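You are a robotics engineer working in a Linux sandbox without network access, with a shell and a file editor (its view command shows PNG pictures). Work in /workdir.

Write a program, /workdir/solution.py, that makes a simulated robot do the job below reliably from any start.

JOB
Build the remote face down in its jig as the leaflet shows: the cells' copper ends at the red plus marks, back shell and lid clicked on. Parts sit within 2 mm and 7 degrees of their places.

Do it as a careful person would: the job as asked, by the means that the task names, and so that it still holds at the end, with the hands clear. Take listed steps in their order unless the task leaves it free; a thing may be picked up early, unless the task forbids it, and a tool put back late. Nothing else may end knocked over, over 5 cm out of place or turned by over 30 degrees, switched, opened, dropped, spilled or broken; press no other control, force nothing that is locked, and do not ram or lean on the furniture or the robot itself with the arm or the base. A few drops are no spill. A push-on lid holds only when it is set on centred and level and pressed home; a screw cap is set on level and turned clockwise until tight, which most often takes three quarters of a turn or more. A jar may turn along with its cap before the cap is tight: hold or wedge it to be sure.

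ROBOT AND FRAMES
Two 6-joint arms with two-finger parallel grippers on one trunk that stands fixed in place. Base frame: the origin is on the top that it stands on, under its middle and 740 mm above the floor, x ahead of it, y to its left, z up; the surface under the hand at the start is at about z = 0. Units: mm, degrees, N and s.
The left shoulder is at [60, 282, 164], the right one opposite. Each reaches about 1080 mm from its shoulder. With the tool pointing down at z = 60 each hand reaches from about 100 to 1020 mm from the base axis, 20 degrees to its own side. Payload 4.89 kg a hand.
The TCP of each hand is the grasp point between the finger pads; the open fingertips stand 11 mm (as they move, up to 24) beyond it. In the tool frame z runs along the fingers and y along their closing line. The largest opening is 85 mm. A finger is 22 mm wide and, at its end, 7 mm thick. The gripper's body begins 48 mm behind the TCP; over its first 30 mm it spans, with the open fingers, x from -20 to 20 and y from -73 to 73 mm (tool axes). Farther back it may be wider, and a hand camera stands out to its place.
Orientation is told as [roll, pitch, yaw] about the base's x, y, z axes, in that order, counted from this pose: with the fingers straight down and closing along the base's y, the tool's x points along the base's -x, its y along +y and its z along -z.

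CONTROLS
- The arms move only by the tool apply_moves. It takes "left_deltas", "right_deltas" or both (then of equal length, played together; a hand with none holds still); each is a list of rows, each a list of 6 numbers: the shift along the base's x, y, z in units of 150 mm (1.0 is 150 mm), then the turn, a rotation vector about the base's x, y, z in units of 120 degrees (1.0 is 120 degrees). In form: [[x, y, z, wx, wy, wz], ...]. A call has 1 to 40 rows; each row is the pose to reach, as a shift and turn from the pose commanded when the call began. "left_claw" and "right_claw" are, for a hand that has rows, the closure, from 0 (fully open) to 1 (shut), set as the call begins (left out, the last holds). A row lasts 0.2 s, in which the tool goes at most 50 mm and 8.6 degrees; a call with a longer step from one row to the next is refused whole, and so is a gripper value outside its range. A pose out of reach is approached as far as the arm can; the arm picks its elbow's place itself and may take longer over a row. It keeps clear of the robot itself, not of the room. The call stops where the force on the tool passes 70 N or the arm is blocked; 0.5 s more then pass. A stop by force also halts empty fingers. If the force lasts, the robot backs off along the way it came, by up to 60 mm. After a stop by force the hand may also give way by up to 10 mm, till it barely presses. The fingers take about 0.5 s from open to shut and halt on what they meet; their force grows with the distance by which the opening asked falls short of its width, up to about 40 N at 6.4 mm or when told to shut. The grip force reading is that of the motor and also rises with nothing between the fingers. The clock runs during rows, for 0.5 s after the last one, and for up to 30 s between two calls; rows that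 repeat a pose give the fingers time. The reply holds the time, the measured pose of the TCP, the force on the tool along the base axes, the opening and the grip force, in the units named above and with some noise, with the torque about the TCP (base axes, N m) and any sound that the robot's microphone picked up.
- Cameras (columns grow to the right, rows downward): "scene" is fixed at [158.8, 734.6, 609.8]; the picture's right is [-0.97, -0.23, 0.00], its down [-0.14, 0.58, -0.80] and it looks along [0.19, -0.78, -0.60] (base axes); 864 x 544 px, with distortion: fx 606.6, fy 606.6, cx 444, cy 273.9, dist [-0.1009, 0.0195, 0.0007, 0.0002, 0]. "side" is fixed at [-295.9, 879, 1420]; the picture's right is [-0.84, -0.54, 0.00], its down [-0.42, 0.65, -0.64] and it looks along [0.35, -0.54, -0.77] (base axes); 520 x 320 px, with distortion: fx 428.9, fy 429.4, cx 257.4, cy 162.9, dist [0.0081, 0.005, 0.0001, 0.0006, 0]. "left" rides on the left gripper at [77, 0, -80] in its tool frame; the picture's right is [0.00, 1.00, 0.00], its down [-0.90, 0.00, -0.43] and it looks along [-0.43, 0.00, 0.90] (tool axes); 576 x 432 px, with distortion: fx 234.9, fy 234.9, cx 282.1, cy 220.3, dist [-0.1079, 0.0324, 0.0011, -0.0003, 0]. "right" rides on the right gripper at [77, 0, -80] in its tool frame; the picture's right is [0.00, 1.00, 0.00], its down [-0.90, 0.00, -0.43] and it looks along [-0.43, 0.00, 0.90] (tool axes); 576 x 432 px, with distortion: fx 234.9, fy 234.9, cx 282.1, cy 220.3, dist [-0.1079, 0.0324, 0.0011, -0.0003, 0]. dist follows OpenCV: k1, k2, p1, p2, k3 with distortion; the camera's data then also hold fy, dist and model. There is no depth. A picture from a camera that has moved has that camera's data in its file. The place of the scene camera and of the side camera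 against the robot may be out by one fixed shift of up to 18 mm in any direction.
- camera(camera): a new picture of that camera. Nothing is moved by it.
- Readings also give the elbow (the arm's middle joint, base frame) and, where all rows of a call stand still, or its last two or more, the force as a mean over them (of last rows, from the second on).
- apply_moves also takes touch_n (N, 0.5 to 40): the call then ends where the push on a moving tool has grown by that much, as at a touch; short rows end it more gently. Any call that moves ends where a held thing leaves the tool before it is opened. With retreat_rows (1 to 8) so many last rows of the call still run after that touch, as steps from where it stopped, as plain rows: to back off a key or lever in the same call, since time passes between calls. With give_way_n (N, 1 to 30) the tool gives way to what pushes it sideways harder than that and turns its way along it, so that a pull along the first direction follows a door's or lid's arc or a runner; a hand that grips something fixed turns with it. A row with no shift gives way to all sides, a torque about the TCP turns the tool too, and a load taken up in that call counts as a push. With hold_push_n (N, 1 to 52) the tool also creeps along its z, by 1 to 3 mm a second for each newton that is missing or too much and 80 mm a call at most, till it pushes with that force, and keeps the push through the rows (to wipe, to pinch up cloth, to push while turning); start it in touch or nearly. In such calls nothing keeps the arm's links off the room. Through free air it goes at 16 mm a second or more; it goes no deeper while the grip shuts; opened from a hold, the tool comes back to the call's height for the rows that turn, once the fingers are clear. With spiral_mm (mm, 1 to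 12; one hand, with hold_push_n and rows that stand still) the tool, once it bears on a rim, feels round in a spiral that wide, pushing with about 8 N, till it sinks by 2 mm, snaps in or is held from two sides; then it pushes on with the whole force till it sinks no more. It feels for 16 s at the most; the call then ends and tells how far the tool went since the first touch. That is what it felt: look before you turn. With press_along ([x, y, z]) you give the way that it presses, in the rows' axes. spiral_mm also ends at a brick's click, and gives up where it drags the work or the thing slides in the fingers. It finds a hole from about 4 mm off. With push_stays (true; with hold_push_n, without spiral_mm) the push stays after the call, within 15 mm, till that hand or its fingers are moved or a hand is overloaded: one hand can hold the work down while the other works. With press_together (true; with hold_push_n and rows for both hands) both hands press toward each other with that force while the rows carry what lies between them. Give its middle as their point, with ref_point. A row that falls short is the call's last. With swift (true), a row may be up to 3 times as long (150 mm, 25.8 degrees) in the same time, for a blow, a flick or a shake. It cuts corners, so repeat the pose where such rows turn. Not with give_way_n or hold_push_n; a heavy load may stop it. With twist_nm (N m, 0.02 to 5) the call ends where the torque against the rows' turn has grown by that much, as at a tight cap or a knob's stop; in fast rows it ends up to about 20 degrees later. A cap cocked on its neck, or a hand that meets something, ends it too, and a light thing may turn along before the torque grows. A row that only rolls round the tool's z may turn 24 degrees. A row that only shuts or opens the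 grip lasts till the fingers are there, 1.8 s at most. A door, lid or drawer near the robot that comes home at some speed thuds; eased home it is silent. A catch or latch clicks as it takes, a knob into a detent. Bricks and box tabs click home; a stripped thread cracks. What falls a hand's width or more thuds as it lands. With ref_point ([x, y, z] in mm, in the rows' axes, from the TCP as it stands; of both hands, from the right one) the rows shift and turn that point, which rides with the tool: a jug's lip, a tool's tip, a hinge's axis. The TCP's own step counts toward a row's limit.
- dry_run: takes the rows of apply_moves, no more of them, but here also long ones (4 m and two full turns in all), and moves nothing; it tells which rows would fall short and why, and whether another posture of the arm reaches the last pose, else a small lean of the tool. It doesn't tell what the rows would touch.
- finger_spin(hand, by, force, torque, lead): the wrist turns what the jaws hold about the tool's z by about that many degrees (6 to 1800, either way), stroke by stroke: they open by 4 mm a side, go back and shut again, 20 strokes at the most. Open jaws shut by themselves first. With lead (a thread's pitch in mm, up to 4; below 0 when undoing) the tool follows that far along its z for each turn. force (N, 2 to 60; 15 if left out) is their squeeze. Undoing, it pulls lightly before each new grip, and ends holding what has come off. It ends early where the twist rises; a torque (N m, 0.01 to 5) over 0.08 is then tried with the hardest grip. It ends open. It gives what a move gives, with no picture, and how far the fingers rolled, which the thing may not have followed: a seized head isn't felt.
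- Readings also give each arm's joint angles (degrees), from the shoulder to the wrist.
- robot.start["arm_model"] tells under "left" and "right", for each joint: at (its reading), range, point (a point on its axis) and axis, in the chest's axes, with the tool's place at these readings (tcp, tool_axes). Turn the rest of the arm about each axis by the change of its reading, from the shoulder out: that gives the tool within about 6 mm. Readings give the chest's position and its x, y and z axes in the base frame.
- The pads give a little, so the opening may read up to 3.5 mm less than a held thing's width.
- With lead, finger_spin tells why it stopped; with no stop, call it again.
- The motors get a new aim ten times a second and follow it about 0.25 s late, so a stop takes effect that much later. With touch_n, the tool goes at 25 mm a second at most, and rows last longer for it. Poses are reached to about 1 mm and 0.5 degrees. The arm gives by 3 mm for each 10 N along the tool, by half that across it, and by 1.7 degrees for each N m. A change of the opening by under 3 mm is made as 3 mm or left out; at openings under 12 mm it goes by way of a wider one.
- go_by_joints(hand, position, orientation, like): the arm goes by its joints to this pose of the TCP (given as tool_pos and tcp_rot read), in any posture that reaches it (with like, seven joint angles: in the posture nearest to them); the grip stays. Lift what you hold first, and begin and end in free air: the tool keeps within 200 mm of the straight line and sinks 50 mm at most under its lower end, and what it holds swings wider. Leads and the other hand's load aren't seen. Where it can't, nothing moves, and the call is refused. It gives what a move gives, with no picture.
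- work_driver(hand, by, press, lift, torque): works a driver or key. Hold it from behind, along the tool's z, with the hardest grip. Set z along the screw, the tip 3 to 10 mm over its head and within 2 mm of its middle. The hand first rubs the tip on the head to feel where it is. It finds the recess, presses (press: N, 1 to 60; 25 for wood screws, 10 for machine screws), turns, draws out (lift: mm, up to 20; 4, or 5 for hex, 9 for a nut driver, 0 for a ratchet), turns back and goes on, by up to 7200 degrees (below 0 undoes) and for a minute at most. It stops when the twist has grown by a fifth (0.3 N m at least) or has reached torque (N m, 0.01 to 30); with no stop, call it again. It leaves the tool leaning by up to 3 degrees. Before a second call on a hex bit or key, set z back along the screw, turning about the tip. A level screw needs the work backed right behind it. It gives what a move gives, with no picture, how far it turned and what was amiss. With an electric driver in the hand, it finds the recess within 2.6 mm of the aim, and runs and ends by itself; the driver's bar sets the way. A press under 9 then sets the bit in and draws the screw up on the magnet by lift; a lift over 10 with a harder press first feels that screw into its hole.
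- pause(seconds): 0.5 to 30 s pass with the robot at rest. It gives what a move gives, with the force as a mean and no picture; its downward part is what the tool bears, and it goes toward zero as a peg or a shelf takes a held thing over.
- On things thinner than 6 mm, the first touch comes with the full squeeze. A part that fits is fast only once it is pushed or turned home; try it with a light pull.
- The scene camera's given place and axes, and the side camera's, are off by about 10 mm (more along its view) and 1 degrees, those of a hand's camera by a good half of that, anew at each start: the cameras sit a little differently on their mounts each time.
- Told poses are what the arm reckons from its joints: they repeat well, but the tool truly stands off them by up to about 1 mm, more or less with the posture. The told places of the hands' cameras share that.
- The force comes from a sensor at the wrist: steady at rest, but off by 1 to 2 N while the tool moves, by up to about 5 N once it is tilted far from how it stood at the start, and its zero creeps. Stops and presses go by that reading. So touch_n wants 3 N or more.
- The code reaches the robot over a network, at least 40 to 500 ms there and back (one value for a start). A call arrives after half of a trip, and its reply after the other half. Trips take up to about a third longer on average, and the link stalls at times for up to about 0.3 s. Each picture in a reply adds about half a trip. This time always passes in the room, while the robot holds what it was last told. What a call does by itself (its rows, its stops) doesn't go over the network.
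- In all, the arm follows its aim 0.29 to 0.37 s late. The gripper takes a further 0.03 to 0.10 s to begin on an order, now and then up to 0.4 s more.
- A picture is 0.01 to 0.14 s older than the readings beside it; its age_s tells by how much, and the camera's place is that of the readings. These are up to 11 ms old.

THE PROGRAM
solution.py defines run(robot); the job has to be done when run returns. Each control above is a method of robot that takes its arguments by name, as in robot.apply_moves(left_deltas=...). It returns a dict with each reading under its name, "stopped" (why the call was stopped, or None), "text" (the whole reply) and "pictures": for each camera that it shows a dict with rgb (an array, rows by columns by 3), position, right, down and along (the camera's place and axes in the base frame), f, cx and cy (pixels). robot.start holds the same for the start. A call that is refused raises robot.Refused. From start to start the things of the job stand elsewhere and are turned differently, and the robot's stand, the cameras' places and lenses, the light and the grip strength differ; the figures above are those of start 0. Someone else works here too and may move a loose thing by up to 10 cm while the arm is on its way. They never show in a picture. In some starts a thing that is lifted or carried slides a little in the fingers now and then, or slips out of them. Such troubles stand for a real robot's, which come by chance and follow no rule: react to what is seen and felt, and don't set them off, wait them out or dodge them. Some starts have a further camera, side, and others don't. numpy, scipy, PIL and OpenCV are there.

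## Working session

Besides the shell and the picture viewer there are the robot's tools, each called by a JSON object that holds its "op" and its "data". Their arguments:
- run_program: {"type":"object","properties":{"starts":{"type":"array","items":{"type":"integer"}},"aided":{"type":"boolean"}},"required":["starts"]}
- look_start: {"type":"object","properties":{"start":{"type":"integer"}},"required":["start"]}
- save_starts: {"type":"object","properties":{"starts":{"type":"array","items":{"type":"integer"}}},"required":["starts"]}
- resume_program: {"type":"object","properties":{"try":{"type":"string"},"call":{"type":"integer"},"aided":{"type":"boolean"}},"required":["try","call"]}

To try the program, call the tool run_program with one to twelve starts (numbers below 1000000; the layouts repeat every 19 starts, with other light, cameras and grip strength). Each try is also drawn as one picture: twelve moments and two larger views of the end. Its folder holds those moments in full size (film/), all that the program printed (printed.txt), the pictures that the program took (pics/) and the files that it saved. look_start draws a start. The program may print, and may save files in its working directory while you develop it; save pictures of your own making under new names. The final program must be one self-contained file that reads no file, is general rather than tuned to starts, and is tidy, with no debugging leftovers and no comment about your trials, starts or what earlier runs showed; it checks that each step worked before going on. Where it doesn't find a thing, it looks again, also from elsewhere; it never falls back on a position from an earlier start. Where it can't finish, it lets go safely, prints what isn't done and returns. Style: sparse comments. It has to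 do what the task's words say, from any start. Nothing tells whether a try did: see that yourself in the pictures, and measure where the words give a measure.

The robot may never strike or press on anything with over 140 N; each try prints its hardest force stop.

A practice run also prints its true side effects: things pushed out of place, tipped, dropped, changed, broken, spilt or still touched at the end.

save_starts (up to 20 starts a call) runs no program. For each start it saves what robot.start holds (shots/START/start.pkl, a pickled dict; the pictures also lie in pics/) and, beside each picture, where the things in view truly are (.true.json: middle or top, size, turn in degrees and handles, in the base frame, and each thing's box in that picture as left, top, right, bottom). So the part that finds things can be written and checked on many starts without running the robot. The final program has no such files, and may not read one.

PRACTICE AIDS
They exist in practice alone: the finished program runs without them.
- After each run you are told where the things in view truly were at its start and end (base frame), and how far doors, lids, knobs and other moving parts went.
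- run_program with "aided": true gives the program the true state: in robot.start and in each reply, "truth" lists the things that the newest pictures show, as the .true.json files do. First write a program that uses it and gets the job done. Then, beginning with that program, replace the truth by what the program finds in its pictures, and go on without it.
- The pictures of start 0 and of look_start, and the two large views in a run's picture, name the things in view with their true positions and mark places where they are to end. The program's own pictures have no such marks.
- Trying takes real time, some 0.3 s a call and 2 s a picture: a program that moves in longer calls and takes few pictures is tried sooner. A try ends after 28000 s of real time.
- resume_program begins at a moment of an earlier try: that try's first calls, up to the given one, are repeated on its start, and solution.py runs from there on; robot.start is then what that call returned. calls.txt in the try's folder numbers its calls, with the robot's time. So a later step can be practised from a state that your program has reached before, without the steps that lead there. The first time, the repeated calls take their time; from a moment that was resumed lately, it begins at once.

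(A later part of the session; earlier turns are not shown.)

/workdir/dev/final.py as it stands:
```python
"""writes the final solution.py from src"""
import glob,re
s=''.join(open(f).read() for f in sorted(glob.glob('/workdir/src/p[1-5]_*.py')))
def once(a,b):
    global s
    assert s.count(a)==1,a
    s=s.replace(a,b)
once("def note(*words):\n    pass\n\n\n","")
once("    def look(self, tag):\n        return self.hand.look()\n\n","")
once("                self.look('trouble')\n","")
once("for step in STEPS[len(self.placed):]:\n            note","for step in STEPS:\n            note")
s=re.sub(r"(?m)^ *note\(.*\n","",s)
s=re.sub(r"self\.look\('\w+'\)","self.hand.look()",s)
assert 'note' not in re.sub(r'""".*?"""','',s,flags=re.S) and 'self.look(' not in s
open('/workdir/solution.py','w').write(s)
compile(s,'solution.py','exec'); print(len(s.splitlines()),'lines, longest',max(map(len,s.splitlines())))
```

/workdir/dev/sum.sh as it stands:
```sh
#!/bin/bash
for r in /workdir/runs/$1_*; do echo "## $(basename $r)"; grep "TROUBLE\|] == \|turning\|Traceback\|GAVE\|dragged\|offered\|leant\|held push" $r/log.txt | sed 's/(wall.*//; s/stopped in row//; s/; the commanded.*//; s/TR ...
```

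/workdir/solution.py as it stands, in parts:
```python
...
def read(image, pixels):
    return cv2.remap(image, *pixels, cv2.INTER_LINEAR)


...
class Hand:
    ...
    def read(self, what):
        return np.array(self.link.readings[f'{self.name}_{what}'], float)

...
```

{"op": "run_program", "data": {"starts": [5713,5718,5716,5711,5715,5710], "aided": true}}

```text
start 5713: the program ran to its end; ended at 636 s after 342 calls; force stops 0; side effects: none; picture: runs/042_start5713/film.png
truly, at the start (base frame, mm): display middle [235.0, 194.0, 19.0], turned -88.0 degrees; key mat middle [233.0, 271.0, 20.0], turned -88.0 degrees; orange power button middle [231.0, 336.0, 21.0], turned -88.0 degrees; red window middle [378.0, -12.0, 6.0], turned 23.0 degrees; circuit board middle [309.0, 228.0, 22.0], turned -88.0 degrees; small black cell middle [219.0, -295.0, 19.0], turned -95.0 degrees; small black cell middle [212.0, -380.0, 19.0], turned -95.0 degrees; back shell middle [297.0, -277.0, 19.0], turned -95.0 degrees; battery lid middle [440.0, -308.0, 6.0], turned -1.0 degrees; leaflet middle [553.0, 11.0, 133.0], turned -99.0 degrees; left parts board middle [269.0, 237.0, 9.0], turned -88.0 degrees; right parts board middle [253.0, -318.0, 14.0], turned -95.0 degrees; front shell middle [228.0, 5.0, 14.0], turned -90.0 degrees
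truly, at the end (base frame, mm): display middle [228.0, -40.0, 13.0], turned -90.0 degrees; key mat middle [229.0, 37.0, 11.0], turned -90.0 degrees; orange power button middle [228.0, -4.0, 12.0], turned 90.0 degrees; circuit board middle [228.0, 6.0, 21.0], turned -90.0 degrees; contact plate middle [147.0, -80.0, 5.0], turned 173.0 degrees; small black cell middle [219.0, -295.0, 19.0], turned -95.0 degrees; small black cell middle [212.0, -380.0, 19.0], turned -95.0 degrees; back shell middle [228.0, 5.0, 23.0], turned -90.0 degrees; battery lid middle [440.0, -308.0, 6.0], turned -1.0 degrees
Not done (practice over): contact plate, cell, cell, battery lid

start 5718: the program ran to its end; ended at 710 s after 373 calls; force stops 0; side effects: none; picture: runs/042_start5718/film.png
truly, at the start (base frame, mm): display middle [244.0, 214.0, 19.0], turned -69.0 degrees; key mat middle [217.0, 286.0, 20.0], turned -69.0 degrees; orange power button middle [194.0, 347.0, 21.0], turned -69.0 degrees; red window middle [349.0, 177.0, 14.0], turned 157.0 degrees; circuit board middle [303.0, 271.0, 22.0], turned -69.0 degrees; contact plate middle [254.0, -110.0, 12.0], turned 38.0 degrees; small black cell middle [268.0, -230.0, 19.0], turned -90.0 degrees; small black cell middle [267.0, -315.0, 19.0], turned -90.0 degrees; back shell middle [343.0, -205.0, 19.0], turned -90.0 degrees; battery lid middle [336.0, -473.0, 6.0], turned 179.0 degrees; leaflet middle [521.0, 87.0, 133.0], turned -90.0 degrees; right parts board middle [303.0, -250.0, 14.0], turned -90.0 degrees; front shell middle [228.0, 5.0, 14.0], turned -90.0 degrees; left parts board middle [262.0, 266.0, 9.0], turned -69.0 degrees
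truly, at the end (base frame, mm): display middle [228.0, -41.0, 13.0], turned -90.0 degrees; key mat middle [227.0, 36.0, 11.0], turned -90.0 degrees; red window middle [228.0, -69.0, 17.0], turned -90.0 degrees; circuit board middle [227.0, 5.0, 21.0], turned -90.0 degrees; contact plate middle [228.0, 73.0, 26.0], turned 90.0 degrees; small black cell middle [237.0, 49.0, 26.0], turned -90.0 degrees; small black cell middle [218.0, 49.0, 26.0], turned 90.0 degrees; back shell middle [228.0, 5.0, 23.0], turned -90.0 degrees; battery lid middle [228.0, 51.0, 28.0], turned -90.0 degrees

start 5716: the program ran to its end; ended at 710 s after 405 calls; force stops 0; side effects: none; picture: runs/042_start5716/film.png
truly, at the start (base frame, mm): display middle [187.0, 164.0, 19.0], turned -98.0 degrees; key mat middle [198.0, 241.0, 20.0], turned -98.0 degrees; orange power button middle [208.0, 305.0, 21.0], turned -98.0 degrees; red window middle [438.0, 353.0, 6.0], turned 102.0 degrees; circuit board middle [266.0, 186.0, 22.0], turned -98.0 degrees; small black cell middle [254.0, -287.0, 19.0], turned -85.0 degrees; small black cell middle [261.0, -372.0, 19.0], turned -85.0 degrees; back shell middle [327.0, -256.0, 19.0], turned -85.0 degrees; battery lid middle [389.0, -442.0, 8.0], turned -66.0 degrees; leaflet middle [563.0, -140.0, 133.0], turned -73.0 degrees; right parts board middle [291.0, -304.0, 14.0], turned -85.0 degrees; front shell middle [278.0, -45.0, 14.0], turned -90.0 degrees
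truly, at the end (base frame, mm): display middle [278.0, -90.0, 13.0], turned -90.0 degrees; circuit board middle [278.0, -45.0, 21.0], turned -90.0 degrees; contact plate middle [278.0, 23.0, 26.0], turned 90.0 degrees; small black cell middle [254.0, -287.0, 19.0], turned -85.0 degrees; small black cell middle [261.0, -372.0, 19.0], turned -85.0 degrees; back shell middle [278.0, -45.0, 23.0], turned -90.0 degrees; battery lid middle [401.0, -436.0, 8.0], turned -57.0 degrees
Not done (practice over): cell, cell, battery lid

start 5711: the program ran to its end; ended at 429 s after 235 calls; force stops 0; side effects: none; picture: runs/042_start5711/film.png
truly, at the start (base frame, mm): display middle [291.0, 277.0, 19.0], turned -114.0 degrees; key mat middle [323.0, 347.0, 20.0], turned -114.0 degrees; orange power button middle [350.0, 406.0, 21.0], turned -114.0 degrees; red window middle [166.0, 54.0, 6.0], turned 103.0 degrees; circuit board middle [373.0, 275.0, 22.0], turned -114.0 degrees; contact plate middle [434.0, -150.0, 5.0], turned 114.0 degrees; small black cell middle [272.0, -236.0, 19.0], turned -96.0 degrees; small black cell middle [263.0, -320.0, 19.0], turned -96.0 degrees; back shell middle [350.0, -219.0, 19.0], turned -96.0 degrees; battery lid middle [548.0, -307.0, 6.0], turned -97.0 degrees; leaflet middle [577.0, -24.0, 133.0], turned -89.0 degrees; front shell middle [278.0, 5.0, 14.0], turned -90.0 degrees; left parts board middle [341.0, 301.0, 9.0], turned -114.0 degrees; right parts board middle [306.0, -259.0, 14.0], turned -96.0 degrees
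truly, at the end (base frame, mm): display middle [277.0, -41.0, 13.0], turned -90.0 degrees; key mat middle [278.0, 35.0, 11.0], turned -90.0 degrees; orange power button middle [277.0, -4.0, 12.0], turned -90.0 degrees; red window middle [278.0, -70.0, 17.0], turned -90.0 degrees; circuit board middle [373.0, 275.0, 22.0], turned -114.0 degrees; contact plate middle [434.0, -150.0, 5.0], turned 114.0 degrees; small black cell middle [272.0, -236.0, 19.0], turned -96.0 degrees; small black cell middle [263.0, -320.0, 19.0], turned -96.0 degrees; back shell middle [350.0, -219.0, 19.0], turned -96.0 degrees; battery lid middle [548.0, -307.0, 6.0], turned -97.0 degrees
Not done (practice over): circuit board, back shell, contact plate, cell, cell, battery lid

start 5715: the program ran to its end; ended at 606 s after 300 calls; force stops 0; side effects: none; picture: runs/042_start5715/film.png
truly, at the start (base frame, mm): display middle [186.0, 232.0, 19.0], turned -87.0 degrees; key mat middle [182.0, 309.0, 20.0], turned -87.0 degrees; orange power button middle [179.0, 374.0, 21.0], turned -87.0 degrees; red window middle [319.0, -170.0, 6.0], turned 96.0 degrees; circuit board middle [259.0, 268.0, 22.0], turned -87.0 degrees; contact plate middle [435.0, -33.0, 5.0], turned 112.0 degrees; small black cell middle [258.0, -332.0, 19.0], turned -71.0 degrees; small black cell middle [285.0, -412.0, 19.0], turned -71.0 degrees; back shell middle [321.0, -284.0, 19.0], turned -71.0 degrees; battery lid middle [407.0, -454.0, 10.0], turned 55.0 degrees; leaflet middle [577.0, -41.0, 133.0], turned -89.0 degrees; right parts board middle [298.0, -339.0, 14.0], turned -71.0 degrees; left parts board middle [219.0, 275.0, 9.0], turned -87.0 degrees; front shell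 middle [228.0, -45.0, 14.0], turned -90.0 degrees
truly, at the end (base frame, mm): display middle [227.0, -90.0, 13.0], turned -90.0 degrees; key mat middle [227.0, -14.0, 11.0], turned -90.0 degrees; orange power button middle [228.0, -54.0, 12.0], turned -90.0 degrees; circuit board middle [227.0, -45.0, 21.0], turned -90.0 degrees; contact plate middle [228.0, 23.0, 26.0], turned 89.0 degrees; small black cell middle [258.0, -332.0, 19.0], turned -71.0 degrees; small black cell middle [285.0, -412.0, 19.0], turned -71.0 degrees; back shell middle [228.0, -45.0, 23.0], turned -90.0 degrees; battery lid middle [407.0, -454.0, 10.0], turned 55.0 degrees
Not done (practice over): cell, cell, battery lid

start 5710: the program ran to its end; ended at 605 s after 317 calls; force stops 0; side effects: none; picture: runs/042_start5710/film.png
truly, at the start (base frame, mm): display middle [283.0, 167.0, 19.0], turned -90.0 degrees; key mat middle [283.0, 244.0, 20.0], turned -90.0 degrees; orange power button middle [282.0, 309.0, 21.0], turned -90.0 degrees; circuit board middle [358.0, 199.0, 22.0], turned -90.0 degrees; contact plate middle [396.0, -263.0, 5.0], turned 171.0 degrees; small black cell middle [203.0, -333.0, 19.0], turned -82.0 degrees; small black cell middle [214.0, -418.0, 19.0], turned -82.0 degrees; back shell middle [275.0, -299.0, 19.0], turned -82.0 degrees; battery lid middle [567.0, -414.0, 6.0], turned -140.0 degrees; leaflet middle [585.0, -12.0, 133.0], turned -91.0 degrees; left parts board middle [318.0, 209.0, 9.0], turned -90.0 degrees; front shell middle [278.0, -45.0, 14.0], turned -90.0 degrees; right parts board middle [241.0, -348.0, 14.0], turned -82.0 degrees
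truly, at the end (base frame, mm): display middle [278.0, -90.0, 13.0], turned -90.0 degrees; key mat middle [278.0, -14.0, 11.0], turned -90.0 degrees; orange power button middle [279.0, -55.0, 12.0], turned -90.0 degrees; circuit board middle [279.0, -45.0, 21.0], turned -90.0 degrees; contact plate middle [396.0, -263.0, 5.0], turned 171.0 degrees; small black cell middle [203.0, -333.0, 19.0], turned -82.0 degrees; small black cell middle [214.0, -418.0, 19.0], turned -82.0 degrees; back shell middle [278.0, -45.0, 23.0], turned -90.0 degrees; battery lid middle [567.0, -414.0, 6.0], turned -140.0 degrees
Not done (practice over): contact plate, cell, cell, battery lid
```

```bash
cd /workdir; python dev/final.py; dev/sum.sh 042; for s in 5713 5716; do echo "#### $s"; grep -v "jig \[\|down \|chose\|seen\|] part\|true" runs/042_start$s/log.txt | sed -n '/== circuit board/,$p' | cut -c1-150 | head -60; done
```

```text
1830 lines, longest 144
## 042_start5710
[54] display |[66] !  6 (left hand): the held thing left the tool|[83] !  5 (left hand): the held thing left the tool|[94] ! something is in the way of the fingers|[107] dragged|[134] power button |[157] key mat |[180] red window |[197] ! it does not go in (practice)|[223] circuit board |[240] ! it does not go in (practice)|[266] back shell |[283] ! it does not go in (practice)|[313] contact plate |[313] GAVE UP practice over|[317] end |
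## 042_start5711
[54] display |[71] ! it does not go in (practice)|[97] power button |[114] ! it does not go in (practice)|[140] key mat |[157] ! it does not go in (practice)|[183] red window |[205] ! it does not go in (practice)|[231] circuit board |[231] GAVE UP practice over|[235] end |
## 042_start5713
[54] display |[77] power button |[90] !  15 (right hand): the held thing left the tool|[116] turning|[138] turning|[176] ! it does not sit in its place|[192] dragged|[214] turning|[242] key mat |[265] red window |[288] circuit board |[311] back shell |[338] contact plate |[338] GAVE UP practice over|[342] end |
## 042_start5715
[54] display |[78] power button |[107] key mat |[130] red window |[154] circuit board |[171] ! it does not go in (practice)|[197] back shell |[214] ! it does not go in (practice)|[246] contact plate |[263] ! it does not go in (practice)|[295] cell |[296] GAVE UP practice over|[300] end |
## 042_start5716
[54] display |[77] power button |[101] key mat |[124] red window |[150] circuit board |[173] back shell |[200] contact plate |[210] ! it is not under the fingers|[225] dragged|[239] dragged|[277] dragged|[300] dragged|[326] dragged|[350] dragged|[374]   true offered|[379] offered|[400] cell |[401] GAVE UP practice over|[405] end |
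## 042_start5718
[54] display |[77] power button |[101] key mat |[124] red window |[147] circuit board |[170] back shell |[199] contact plate |[219] ! it does not go in (practice)|[245] cell |[263] ! it does not go in (practice)|[289] cell |[323] battery lid |[341] ! it does not go in (practice)|[373] end |
#### 5713
[288] == circuit board (wall 1512s, robot 542s)
[294] joint 1.74 1.78
[297] grip [0.3  0.35 0.33 0.4  0.   0.2 ] 12.00 46.8 [ 0.2 -0.1  0.4]
[299] held [-0.04  0.14  0.25  0.13 -0.41 -0.43] 12.00
[301] held [ 0.16 -0.19 -0.4  -0.12  0.78 -0.08] 12.00
[308] press 8 True 0.37 [0.1 0.7 0.6]
[311] pressed [-0.59  0.13  0.06 -0.36  0.13  0.05] 0.83
[311] == back shell (wall 1619s, robot 581s)
[317] joint 1.75 1.77
[320] grip [ 0.27 -0.21 -0.51 -0.2   0.   -0.14] 50.40 45.9 [-0.4 -0.2  4. ]
[322] held [ 0.11 -0.03  0.07 -0.06 -0.22  0.13] 50.40
[324] held [ 0.18  0.12 -0.03  0.37  0.07  0.  ] 50.40
[333] press 8 True 1.88 [ 0.7 -0.2  0.6]
[335] KEY heard snap
[335] press 25 True 0.68 [0.5 0.4 0.2]
[338] pressed [-0.43  0.01  0.46  0.24  1.57 -0.21] 0.52
[338] == contact plate (wall 1776s, robot 628s)
[338] GAVE UP practice over
[342] == end (wall 1794s, robot 636s)
#### 5716
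[150] == circuit board (wall 722s, robot 246s)
[156] joint 1.79 1.82
[159] grip [ 0.22  0.81 -0.2  -0.1  -0.1  -0.08] 12.00 22.1 [ 0.7 -0.1  0.9]
[161] held [-0.02 -0.22  0.4  -0.21 -0.34  0.03] 12.00
[163] held [ 0.15 -0.13 -0.29 -0.39  0.59 -0.04] 12.00
[170] press 8 True 0.30 [-0.1  0.4  1.8]
[173] pressed [-0.77  0.14  0.33 -0.35  0.33  0.31] 0.82
[173] == back shell (wall 819s, robot 282s)
[179] joint 1.76 1.75
[182] grip [ 0.28 -0.27 -0.48  0.2  -0.3  -0.01] 50.40 33.9 [-0.3  0.2  0.6]
[184] held [ 0.2   0.16 -0.03  0.38 -0.12  0.09] 50.40
[186] held [ 0.25  0.06 -0.23  0.02 -0.2  -0.05] 50.40
[195] press 8 True 1.49 [0.2 0.  2.4]
[197] KEY heard snap
[197] press 25 True 0.19 [-0.1 -0.3  2.7]
[200] pressed [-0.75  0.47 -0.1   0.51  0.58  0.05] 0.71
[200] == contact plate (wall 992s, robot 326s)
[207] joint 1.49 1.43
[208] drag <45.0 0.0 0.0 r0.0 p0.0 y0.0>
[210] TROUBLE it is not under the fingers
[220] joint 1.27 1.48
[221] DRY left hand would fall short: row 2 (row 2: the arm would meet the robot's body; short by 11.0 mm and 0.0 degrees; no clear posture reaches th
[222] drag <45.0 0.0 0.0 r0.0 p0.0 y0.0>
[225] dragged [-0.2 -0.5  0.3 -0.3  0.2 -0.1]
[235] joint 1.50 1.46
[236] drag <-41.6 -17.2 0.0 r0.0 p0.0 y0.0>
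[239] dragged [-0.43 -0.04 11.    0.   -0.1  -0.  ]
[244] DRY right hand would fall short: row 9 (row 9: the arm would meet the robot's body; short by 13.0 mm and 0.0 degrees; another posture of the arm
[246] DRY right hand would fall short: row 9 (row 9: the arm would meet the robot's body; short by 13.0 mm and 0.0 degrees; another posture of the arm
[247] DRY right hand would fall short: row 9 (row 9: the arm would meet the robot's body; short by 13.0 mm and 0.0 degrees; another posture of the arm
[248] DRY right hand would fall short: row 10, 11, 16, 17 (row 10: the arm would meet the robot's body; short by 21.0 mm and 0.0 degrees; no clear pos
[250] DRY right hand would fall short: row 10, 11, 16, 17 (row 10: the arm would meet the robot's body; short by 21.0 mm and 0.0 degrees; no clear pos
[251] DRY right hand would fall short: row 10, 11, 16, 17 (row 10: the arm would meet the robot's body; short by 21.0 mm and 0.0 degrees; no clear pos
[252] DRY right hand would fall short: row 10, 11, 16, 17 (row 10: the arm would meet the robot's body; short by 21.0 mm and 0.0 degrees; no clear pos
[253] DRY right hand would fall short: row 10, 11, 16, 17 (row 10: the arm would meet the robot's body; short by 22.0 mm and 0.0 degrees; no clear pos
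[254] DRY right hand would fall short: row 10, 11, 16, 17 (row 10: the arm would meet the robot's body; short by 21.0 mm and 0.0 degrees; no clear pos
[255] DRY right hand would fall short: row 9, 10, 15, 16 (row 9: the arm would meet the robot's body; short by 20.0 mm and 2.0 degrees; no clear postu
[256] DRY right hand would fall short: row 10, 11, 16, 17 (row 10: the arm would meet the robot's body; short by 22.0 mm and 0.0 degrees; no clear pos
[269] joint 1.42 1.53
[272] joint 1.38 1.48
[273] DRY right hand would fall short: row 2 (row 2: the arm would meet the robot's body; short by 21.0 mm and 0.0 degrees; no clear posture reaches t
[274] drag <17.2 -41.6 0.0 r0.0 p0.0 y0.0>
[277] dragged [ 2.89  1.26 10.31 -0.   -0.    0.  ]
[287] joint 1.45 1.65
[290] joint 1.36 1.46
[293] joint 1.42 1.42
[296] joint 1.37 1.49
[297] drag <-0.0 -45.0 0.0 r0.0 p0.0 y0.0>
[300] dragged [ 4.98  4.41 10.08  0.    0.    0.  ]
[310] joint 1.43 1.53
[313] joint 1.38 1.40
[316] joint 1.36 1.50
[319] joint 1.44 1.57
[322] joint 1.35 1.45
[323] drag <41.6 -17.2 0.0 r0.0 p0.0 y0.0>
[326] dragged [-0.02 -0.25 10.2   0.   -0.1  -0.  ]
[346] joint 1.58 1.71
[347] drag <-17.2 -41.6 0.0 r0.0 p0.0 y0.0>
[350] dragged [-0.46  0.   -0.1  -0.    0.    0.1 ]
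[354] DRY right hand would fall short: row 11 (row 11: the arm would meet the robot's body; short by 5.0 mm and 0.0 degrees; another posture of the ar
```

```bash
cd /workdir; sed -n '/== power button/,/== key mat/p' runs/042_start5713/log.txt | grep -v "jig \[\|seen\|DRY" | cut -c1-135
```

```text
[77] == power button (wall 428s, robot 139s)
[79] chose right 28 0.00 put
[82]   true aside [231.0, 336.0, 21.0] -88.00 0
[82] part <231.1 336.0 20.9 r-0.0 p-0.1 y91.5> 1
[84]   true hover [231.0, 336.0, 21.0] -88.00 0
[84] joint 1.75 1.75
[84] part <231.1 336.0 20.9 r0.0 p-0.1 y91.4> 2
[87] grip [-0.04  0.11 -0.69 -0.1   0.2  -0.05] 28.00 26.3 [ 0.1 -0.1  2. ]
[89] held [-1.46 -0.04  0.68 -0.11  2.24  0.06] 28.00
[90] STOP stopped in row 15 (right hand): the held thing left the tool; the commanded pose is now the measured one
[90] TROUBLE stopped in row 15 (right hand): the held thing left the tool; the commanded pose is now the measured one
[91]   true trouble [213.0, 134.0, 12.0] 0.00 180
[95] chose left 28 0.00 put
[98]   true aside [213.0, 134.0, 12.0] 0.00 180
[98] part <212.0 132.9 11.2 r-2.7 p-0.3 y-0.9> 1
[99] chose left 28 0.00 put
[101]   true hover [213.0, 134.0, 12.0] 0.00 180
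[101] joint 1.53 1.42
[101] part <213.0 134.4 12.5 r-180.0 p0.0 y-179.9> 2
[103] chose right 12.80 0.00 turn over
[106]   true aside [213.0, 134.0, 12.0] 0.00 180
[106] part <208.5 137.4 4.1 r180.0 p0.0 y-178.9> 1
[108]   true hover [213.0, 134.0, 12.0] 0.00 180
[108] joint 1.39 1.41
[108] part <212.8 134.8 12.5 r180.0 p0.0 y-179.6> 2
[110] touched on the way down 1.07 2.97
[111] grip [-0.57 -0.63 -1.13  0.08  0.21 -0.15] 13.20 28.5 [1.4 0.7 0.4]
[113] held [ 0.15  0.36  0.18  0.55 -1.06 -0.16] 13.20
[116] turning <375.0 -90.0 30.4 r0.0 p80.0 y90.0> <375.2 -115.9 32.7 r-71.5 p-0.1 y-179.5>
[121] chose right 28 0.00 put
[124]   true aside [356.0, -86.0, 4.0] 171.00 180
[124] part <356.2 -87.6 3.8 r0.1 p-0.1 y170.6> 1
[125] chose right 28 0.00 put
[127]   true hover [356.0, -86.0, 4.0] 171.00 180
[127] joint 1.56 1.16
[127] part <356.3 -85.4 4.3 r-180.0 p0.0 y-9.6> 2
[128] chose right 12.80 0.00 turn over
[130]   true hover [356.0, -86.0, 4.0] 171.00 180
[130] joint 1.46 1.63
[130] part <356.4 -85.5 4.2 r179.8 p0.1 y-9.5> 3
[132] touched on the way down 0.74 2.98
[133] grip [-0.21  0.05 -0.84 -0.05  0.11 -0.09] 13.20 28.2 [1.9 0.5 0.5]
[135] held [-0.59  0.17  0.16 -0.08  1.4  -0.31] 13.20
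[138] turning <375.0 -90.0 30.4 r0.0 p80.0 y90.0> <374.5 -115.8 32.8 r-68.8 p-0.5 y179.8>
[143] chose right 28 0.00 put
[146]   true aside [368.0, -77.0, 7.0] 168.00 90
[146] part <371.4 -75.3 4.0 r0.0 p0.1 y-11.8> 1
[147] chose right 28 0.00 put
[149]   true hover [368.0, -77.0, 7.0] 168.00 90
[149] joint 1.15 1.07
[149] part <370.3 -77.3 6.7 r-0.1 p70.0 y168.8> 2
[150] chose right 28 1040.00 put
[153]   true hover [368.0, -77.0, 7.0] 168.00 90
[153] joint 1.07 1.00
[153] part <365.7 -76.3 7.8 r-5.9 p51.5 y-18.6> 3
[154] chose right 28 1040.00 put
[157]   true hover [368.0, -77.0, 7.0] 168.00 90
[157] joint 1.10 0.70
[157] part <365.6 -76.6 8.5 r-4.9 p52.9 y-16.3> 4
[160] grip [0.02 0.43 0.58 0.14 0.38 0.02] 27.60 22.8 [-0.3  0.2 -0.5]
[162] held [-7.33 -0.65  1.18 -0.26 14.76  0.16] 27.60
[164] held [ 0.52 -0.23 -0.07 -0.07 -2.19  0.01] 27.60
[166] down 8.59 [-0.09 -0.44  8.13 -0.14  0.07 -0.3 ] [2.4 0.9 0.7]
[166] down 8.59 [-0.09 -0.44  8.13 -0.14  0.07 -0.3 ] [2.4 0.9 0.7]
[171] press 8 True 3.28 [0.6 0.1 1. ]
[173] press 8 True 3.18 [0.2 0.3 1.2]
[176]   true pressed [226.0, -5.0, 15.0] 91.00 180
[176] pressed [ 0.19 -1.63 -0.23  0.12 -0.61  0.67] 0.77
[176] TROUBLE it does not sit in its place
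[177]   true trouble [226.0, -5.0, 15.0] 91.00 180
[180] chose right 28 0.00 put
[183]   true aside [226.0, -5.0, 15.0] 91.00 180
[183] part <226.3 -4.4 11.0 r1.8 p1.8 y-89.3> 1
[185]   true hover [226.0, -5.0, 15.0] 91.00 180
[185] joint 1.48 1.22
[185] part <226.4 -4.4 16.0 r-180.0 p-0.0 y-89.3> 2
[186] chose right 0.00 0.00 drag
[188]   true hover [226.0, -5.0, 15.0] 91.00 180
[188] joint 1.52 1.42
[188] part <226.5 -4.6 16.0 r-180.0 p-0.0 y-89.2> 3
[189] drag <-41.6 17.2 0.0 r0.0 p0.0 y0.0>
[192] dragged [ 0.38 -0.56 13.2   0.1   0.    0.1 ]
[196] chose right 12.80 0.00 turn over
[199]   true aside [218.0, 0.0, 15.0] 90.00 180
[199] part <218.4 1.9 14.4 r-1.2 p10.8 y91.1> 1
[200] chose right 28 600.00 put
[203]   true hover [218.0, 0.0, 15.0] 90.00 180
[203] joint 1.52 1.19
[203] part <218.4 0.1 16.0 r180.0 p-0.0 y-90.1> 2
[204] chose right 12.80 0.00 turn over
[206]   true hover [218.0, 0.0, 15.0] 90.00 180
[206] joint 1.58 1.31
[206] part <218.6 -0.0 15.6 r180.0 p0.0 y-90.1> 3
[208] touched on the way down 0.39 2.97
[209] grip [ 0.16  0.74 -1.01 -0.01 -0.08  0.03] 13.20 28.1 [-0.2  0.2 -0.6]
[211] held [-0.39 -0.26  0.38 -0.34  2.07  0.18] 13.20
[214] turning <375.0 -90.0 30.4 r0.0 p80.0 y90.0> <375.4 -116.3 32.9 r68.0 p-0.2 y-0.6>
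[219] chose right 28 0.00 put
[222]   true aside [376.0, -78.0, 4.0] -2.00 0
[222] part <376.5 -77.8 3.9 r0.0 p-0.0 y-2.7> 1
[223] chose right 28 0.00 put
[225]   true hover [376.0, -78.0, 4.0] -2.00 0
[225] joint 1.78 1.83
[225] part <376.5 -77.3 3.3 r0.1 p-0.1 y-2.7> 2
[228] grip [ 0.29 -0.01  0.35  0.    0.3  -0.23] 28.00 22.9 [ 0.1  0.1 -0.1]
[230] held [-0.99 -0.02  0.53 -0.04  2.14  0.06] 28.00
[232] held [ 0.31  0.04  0.06  0.16 -1.42 -0.16] 28.00
[234] down 1.00 [-0.19  0.15  0.42 -0.24  0.07  0.23] [0.4 0.  0.2]
[234] down 1.00 [-0.19  0.15  0.42 -0.24  0.07  0.23] [0.4 0.  0.2]
[239] press 8 True 0.38 [0.4 0.4 1.1]
[242]   true pressed [228.0, -4.0, 12.0] 90.00 0
[242] pressed [ 0.05 -0.1  -0.25  0.06 -0.88  0.31] 0.93
[242] == key mat (wall 1298s, robot 472s)
```

```bash
cd /workdir; wc -l solution.py; cp solution.py tmp/check_final.py; python dev/final.py; cmp solution.py tmp/check_final.py && echo same; python -c "import ast;ast.parse(open('solution.py').read())"; ls; ls runs 2>/dev/null | tail
```

```text
1830 solution.py
1830 lines, longest 144
same
__pycache__
build.sh
dev
pics
runs
shots
solution.py
src
start0
tmp
040_start5715
040_start5716
040_start5718
041_start5716
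042_start5710
042_start5711
042_start5713
042_start5715
042_start5716
042_start5718
```

{"op": "run_program", "data": {"starts": [7613,7616,7618,7600,7602,7604,7607,7609]}}

```text
start 7613: the program ran to its end; ended at 514 s after 312 calls; force stops 0; side effects: none; picture: runs/043_start7613/film.png
truly, at the start (base frame, mm): display middle [235.0, 194.0, 19.0], turned -88.0 degrees; key mat middle [233.0, 271.0, 20.0], turned -88.0 degrees; red window middle [378.0, -11.0, 6.0], turned 23.0 degrees; circuit board middle [309.0, 229.0, 22.0], turned -88.0 degrees; contact plate middle [147.0, -80.0, 5.0], turned 173.0 degrees; small black cell middle [219.0, -295.0, 19.0], turned -95.0 degrees; small black cell middle [212.0, -380.0, 19.0], turned -95.0 degrees; back shell middle [297.0, -277.0, 19.0], turned -95.0 degrees; battery lid middle [440.0, -307.0, 6.0], turned -1.0 degrees; leaflet middle [553.0, 11.0, 133.0], turned -99.0 degrees; front shell middle [228.0, 5.0, 14.0], turned -90.0 degrees
truly, at the end (base frame, mm): display middle [228.0, -41.0, 13.0], turned -90.0 degrees; key mat middle [228.0, 36.0, 11.0], turned -90.0 degrees; circuit board middle [228.0, 5.0, 21.0], turned -90.0 degrees; small black cell middle [219.0, 49.0, 26.0], turned 90.0 degrees; small black cell middle [238.0, 49.0, 26.0], turned -90.0 degrees; back shell middle [228.0, 5.0, 23.0], turned -90.0 degrees; battery lid middle [228.0, 51.0, 28.0], turned -90.0 degrees

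start 7616: the program ran to its end; ended at 552 s after 311 calls; force stops 0; side effects: none; picture: runs/043_start7616/film.png
truly, at the start (base frame, mm): display middle [187.0, 164.0, 19.0], turned -98.0 degrees; key mat middle [198.0, 241.0, 20.0], turned -98.0 degrees; orange power button middle [208.0, 305.0, 21.0], turned -98.0 degrees; red window middle [438.0, 353.0, 6.0], turned 102.0 degrees; circuit board middle [266.0, 186.0, 22.0], turned -98.0 degrees; small black cell middle [254.0, -287.0, 19.0], turned -85.0 degrees; small black cell middle [261.0, -372.0, 19.0], turned -85.0 degrees; back shell middle [327.0, -256.0, 19.0], turned -85.0 degrees; battery lid middle [389.0, -442.0, 8.0], turned -66.0 degrees; leaflet middle [563.0, -140.0, 133.0], turned -73.0 degrees; right parts board middle [291.0, -304.0, 14.0], turned -85.0 degrees; front shell middle [278.0, -45.0, 14.0], turned -90.0 degrees
truly, at the end (base frame, mm): display middle [278.0, -89.0, 13.0], turned -90.0 degrees; key mat middle [278.0, -14.0, 11.0], turned -90.0 degrees; orange power button middle [278.0, -54.0, 12.0], turned -90.0 degrees; circuit board middle [278.0, -43.0, 21.0], turned -90.0 degrees; contact plate middle [278.0, 24.0, 26.0], turned 90.0 degrees; small black cell middle [288.0, 0.0, 26.0], turned -90.0 degrees; small black cell middle [269.0, -1.0, 26.0], turned 90.0 degrees; back shell middle [278.0, -44.0, 23.0], turned -90.0 degrees; battery lid middle [278.0, 2.0, 28.0], turned -90.0 degrees

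start 7618: the program ran to its end; ended at 1074 s after 764 calls; force stops 0; side effects: none; picture: runs/043_start7618/film.png
truly, at the start (base frame, mm): display middle [244.0, 214.0, 19.0], turned -69.0 degrees; key mat middle [217.0, 286.0, 20.0], turned -69.0 degrees; orange power button middle [194.0, 347.0, 21.0], turned -69.0 degrees; red window middle [349.0, 177.0, 14.0], turned 157.0 degrees; circuit board middle [303.0, 271.0, 22.0], turned -69.0 degrees; contact plate middle [254.0, -110.0, 12.0], turned 38.0 degrees; small black cell middle [268.0, -230.0, 19.0], turned -90.0 degrees; small black cell middle [267.0, -315.0, 19.0], turned -90.0 degrees; back shell middle [343.0, -205.0, 19.0], turned -90.0 degrees; battery lid middle [336.0, -473.0, 6.0], turned 179.0 degrees; leaflet middle [521.0, 87.0, 133.0], turned -90.0 degrees; left parts board middle [262.0, 266.0, 9.0], turned -69.0 degrees; right parts board middle [303.0, -250.0, 14.0], turned -90.0 degrees
truly, at the end (base frame, mm): display middle [227.0, -40.0, 13.0], turned -90.0 degrees; key mat middle [227.0, 36.0, 11.0], turned -90.0 degrees; orange power button middle [228.0, -4.0, 12.0], turned -90.0 degrees; circuit board middle [228.0, 6.0, 21.0], turned -90.0 degrees; contact plate middle [259.0, -107.0, 5.0], turned 90.0 degrees; small black cell middle [268.0, -230.0, 19.0], turned -90.0 degrees; small black cell middle [267.0, -315.0, 19.0], turned -90.0 degrees; back shell middle [228.0, 5.0, 23.0], turned -90.0 degrees; battery lid middle [336.0, -473.0, 6.0], turned 179.0 degrees
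Not done (contact plate: it is nowhere to be seen): contact plate, cell, cell, battery lid

start 7600: the program ran to its end; ended at 573 s after 335 calls; force stops 0; side effects: none; picture: runs/043_start7600/film.png
truly, at the start (base frame, mm): display middle [301.0, 211.0, 19.0], turned -56.0 degrees; key mat middle [258.0, 274.0, 20.0], turned -56.0 degrees; orange power button middle [221.0, 328.0, 21.0], turned -56.0 degrees; red window middle [440.0, 88.0, 6.0], turned -94.0 degrees; circuit board middle [345.0, 280.0, 22.0], turned -56.0 degrees; contact plate middle [140.0, -91.0, 5.0], turned 159.0 degrees; small black cell middle [216.0, -332.0, 19.0], turned -83.0 degrees; small black cell middle [226.0, -416.0, 19.0], turned -83.0 degrees; back shell middle [288.0, -298.0, 19.0], turned -83.0 degrees; battery lid middle [409.0, -425.0, 6.0], turned -156.0 degrees; leaflet middle [613.0, -26.0, 133.0], turned -86.0 degrees; left parts board middle [306.0, 265.0, 9.0], turned -56.0 degrees
truly, at the end (base frame, mm): display middle [278.0, -90.0, 13.0], turned -90.0 degrees; key mat middle [279.0, -14.0, 11.0], turned -90.0 degrees; orange power button middle [278.0, -54.0, 12.0], turned -90.0 degrees; circuit board middle [279.0, -45.0, 21.0], turned -90.0 degrees; contact plate middle [278.0, 24.0, 26.0], turned -90.0 degrees; small black cell middle [288.0, -1.0, 26.0], turned -90.0 degrees; small black cell middle [269.0, 0.0, 26.0], turned 90.0 degrees; back shell middle [278.0, -45.0, 23.0], turned -90.0 degrees; battery lid middle [278.0, 2.0, 28.0], turned -90.0 degrees

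start 7602: the program ran to its end; ended at 604 s after 333 calls; force stops 0; side effects: none; picture: runs/043_start7602/film.png
truly, at the start (base frame, mm): display middle [341.0, 215.0, 19.0], turned -86.0 degrees; key mat middle [336.0, 292.0, 20.0], turned -86.0 degrees; orange power button middle [332.0, 357.0, 21.0], turned -86.0 degrees; red window middle [140.0, 306.0, 6.0], turned -18.0 degrees; circuit board middle [414.0, 253.0, 22.0], turned -86.0 degrees; contact plate middle [414.0, -24.0, 5.0], turned -58.0 degrees; small black cell middle [307.0, -331.0, 19.0], turned -106.0 degrees; small black cell middle [283.0, -412.0, 19.0], turned -106.0 degrees; back shell middle [410.0, -362.0, 19.0], turned 162.0 degrees; battery lid middle [327.0, -515.0, 9.0], turned -122.0 degrees; leaflet middle [582.0, 11.0, 133.0], turned -93.0 degrees; right parts board middle [336.0, -360.0, 14.0], turned -106.0 degrees; front shell middle [278.0, -45.0, 14.0], turned -90.0 degrees; left parts board middle [373.0, 260.0, 9.0], turned -86.0 degrees
truly, at the end (base frame, mm): display middle [279.0, -90.0, 13.0], turned -90.0 degrees; key mat middle [279.0, -14.0, 11.0], turned -90.0 degrees; orange power button middle [279.0, -54.0, 12.0], turned -90.0 degrees; circuit board middle [279.0, -44.0, 21.0], turned -90.0 degrees; contact plate middle [279.0, 23.0, 26.0], turned -90.0 degrees; small black cell middle [288.0, 0.0, 26.0], turned -90.0 degrees; small black cell middle [269.0, -1.0, 26.0], turned 90.0 degrees; back shell middle [278.0, -45.0, 23.0], turned -90.0 degrees; battery lid middle [278.0, 2.0, 28.0], turned -91.0 degrees

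start 7604: the program ran to its end; ended at 573 s after 301 calls; force stops 0; side effects: none; picture: runs/043_start7604/film.png
truly, at the start (base frame, mm): display middle [179.0, 176.0, 19.0], turned -93.0 degrees; key mat middle [183.0, 253.0, 20.0], turned -93.0 degrees; orange power button middle [186.0, 318.0, 21.0], turned -93.0 degrees; red window middle [392.0, 256.0, 6.0], turned 151.0 degrees; circuit board middle [256.0, 204.0, 22.0], turned -93.0 degrees; contact plate middle [215.0, -194.0, 5.0], turned -123.0 degrees; small black cell middle [302.0, -295.0, 19.0], turned -90.0 degrees; small black cell middle [302.0, -380.0, 19.0], turned -90.0 degrees; back shell middle [454.0, -161.0, 11.0], turned 90.0 degrees; battery lid middle [451.0, -433.0, 6.0], turned 77.0 degrees; leaflet middle [603.0, 1.0, 133.0], turned -87.0 degrees; right parts board middle [338.0, -315.0, 14.0], turned -90.0 degrees; front shell middle [278.0, -45.0, 14.0], turned -90.0 degrees
truly, at the end (base frame, mm): display middle [279.0, -90.0, 13.0], turned -90.0 degrees; key mat middle [279.0, -14.0, 11.0], turned -90.0 degrees; orange power button middle [279.0, -54.0, 12.0], turned -90.0 degrees; circuit board middle [278.0, -45.0, 21.0], turned -90.0 degrees; contact plate middle [279.0, 23.0, 26.0], turned -90.0 degrees; small black cell middle [287.0, -1.0, 26.0], turned -90.0 degrees; small black cell middle [269.0, -1.0, 26.0], turned 90.0 degrees; back shell middle [278.0, -45.0, 23.0], turned -90.0 degrees; battery lid middle [278.0, 1.0, 28.0], turned -90.0 degrees

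start 7607: the program ran to its end; ended at 559 s after 318 calls; force stops 0; side effects: none; picture: runs/043_start7607/film.png
truly, at the start (base frame, mm): display middle [263.0, 194.0, 19.0], turned -59.0 degrees; key mat middle [223.0, 260.0, 20.0], turned -59.0 degrees; orange power button middle [190.0, 316.0, 21.0], turned -59.0 degrees; red window middle [425.0, -105.0, 6.0], turned 105.0 degrees; circuit board middle [310.0, 260.0, 22.0], turned -59.0 degrees; contact plate middle [345.0, 40.0, 5.0], turned -156.0 degrees; small black cell middle [225.0, -342.0, 19.0], turned -95.0 degrees; small black cell middle [218.0, -427.0, 19.0], turned -95.0 degrees; back shell middle [302.0, -324.0, 19.0], turned -95.0 degrees; battery lid middle [502.0, -453.0, 6.0], turned 81.0 degrees; leaflet middle [614.0, -81.0, 133.0], turned -88.0 degrees; left parts board middle [271.0, 248.0, 9.0], turned -59.0 degrees
truly, at the end (base frame, mm): display middle [279.0, -90.0, 13.0], turned -90.0 degrees; key mat middle [279.0, -14.0, 11.0], turned -90.0 degrees; orange power button middle [279.0, -54.0, 12.0], turned -90.0 degrees; circuit board middle [279.0, -45.0, 21.0], turned -90.0 degrees; contact plate middle [279.0, 23.0, 26.0], turned -90.0 degrees; small black cell middle [288.0, -1.0, 26.0], turned -89.0 degrees; small black cell middle [269.0, -1.0, 26.0], turned 90.0 degrees; back shell middle [278.0, -45.0, 23.0], turned -90.0 degrees; battery lid middle [278.0, 1.0, 28.0], turned -90.0 degrees

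start 7609: the program ran to its end; ended at 564 s after 410 calls; force stops 0; side effects: none; picture: runs/043_start7609/film.png
truly, at the start (base frame, mm): display middle [220.0, 239.0, 19.0], turned -101.0 degrees; key mat middle [234.0, 315.0, 20.0], turned -101.0 degrees; orange power button middle [246.0, 378.0, 21.0], turned -101.0 degrees; red window middle [305.0, 402.0, 2.0], turned -59.0 degrees; circuit board middle [299.0, 257.0, 22.0], turned -101.0 degrees; small black cell middle [246.0, -318.0, 19.0], turned -69.0 degrees; small black cell middle [276.0, -397.0, 19.0], turned -69.0 degrees; back shell middle [308.0, -268.0, 19.0], turned -69.0 degrees; battery lid middle [504.0, -424.0, 6.0], turned -22.0 degrees; leaflet middle [563.0, -90.0, 133.0], turned -88.0 degrees; front shell middle [278.0, -45.0, 14.0], turned -90.0 degrees
truly, at the end (base frame, mm): display middle [278.0, -90.0, 13.0], turned -90.0 degrees; key mat middle [233.0, 315.0, 20.0], turned -101.0 degrees; orange power button middle [300.0, 261.0, 12.0], turned 69.0 degrees; red window middle [305.0, 402.0, 2.0], turned -59.0 degrees; circuit board middle [344.0, 243.0, 10.0], turned -101.0 degrees; contact plate middle [263.0, 117.0, 5.0], turned 86.0 degrees; small black cell middle [246.0, -318.0, 19.0], turned -69.0 degrees; small black cell middle [276.0, -397.0, 19.0], turned -69.0 degrees; back shell middle [308.0, -268.0, 19.0], turned -69.0 degrees; battery lid middle [504.0, -424.0, 6.0], turned -22.0 degrees
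Not done (power button: it is nowhere to be seen): power button, key mat, red window, circuit board, back shell, contact plate, cell, cell, battery lid
```

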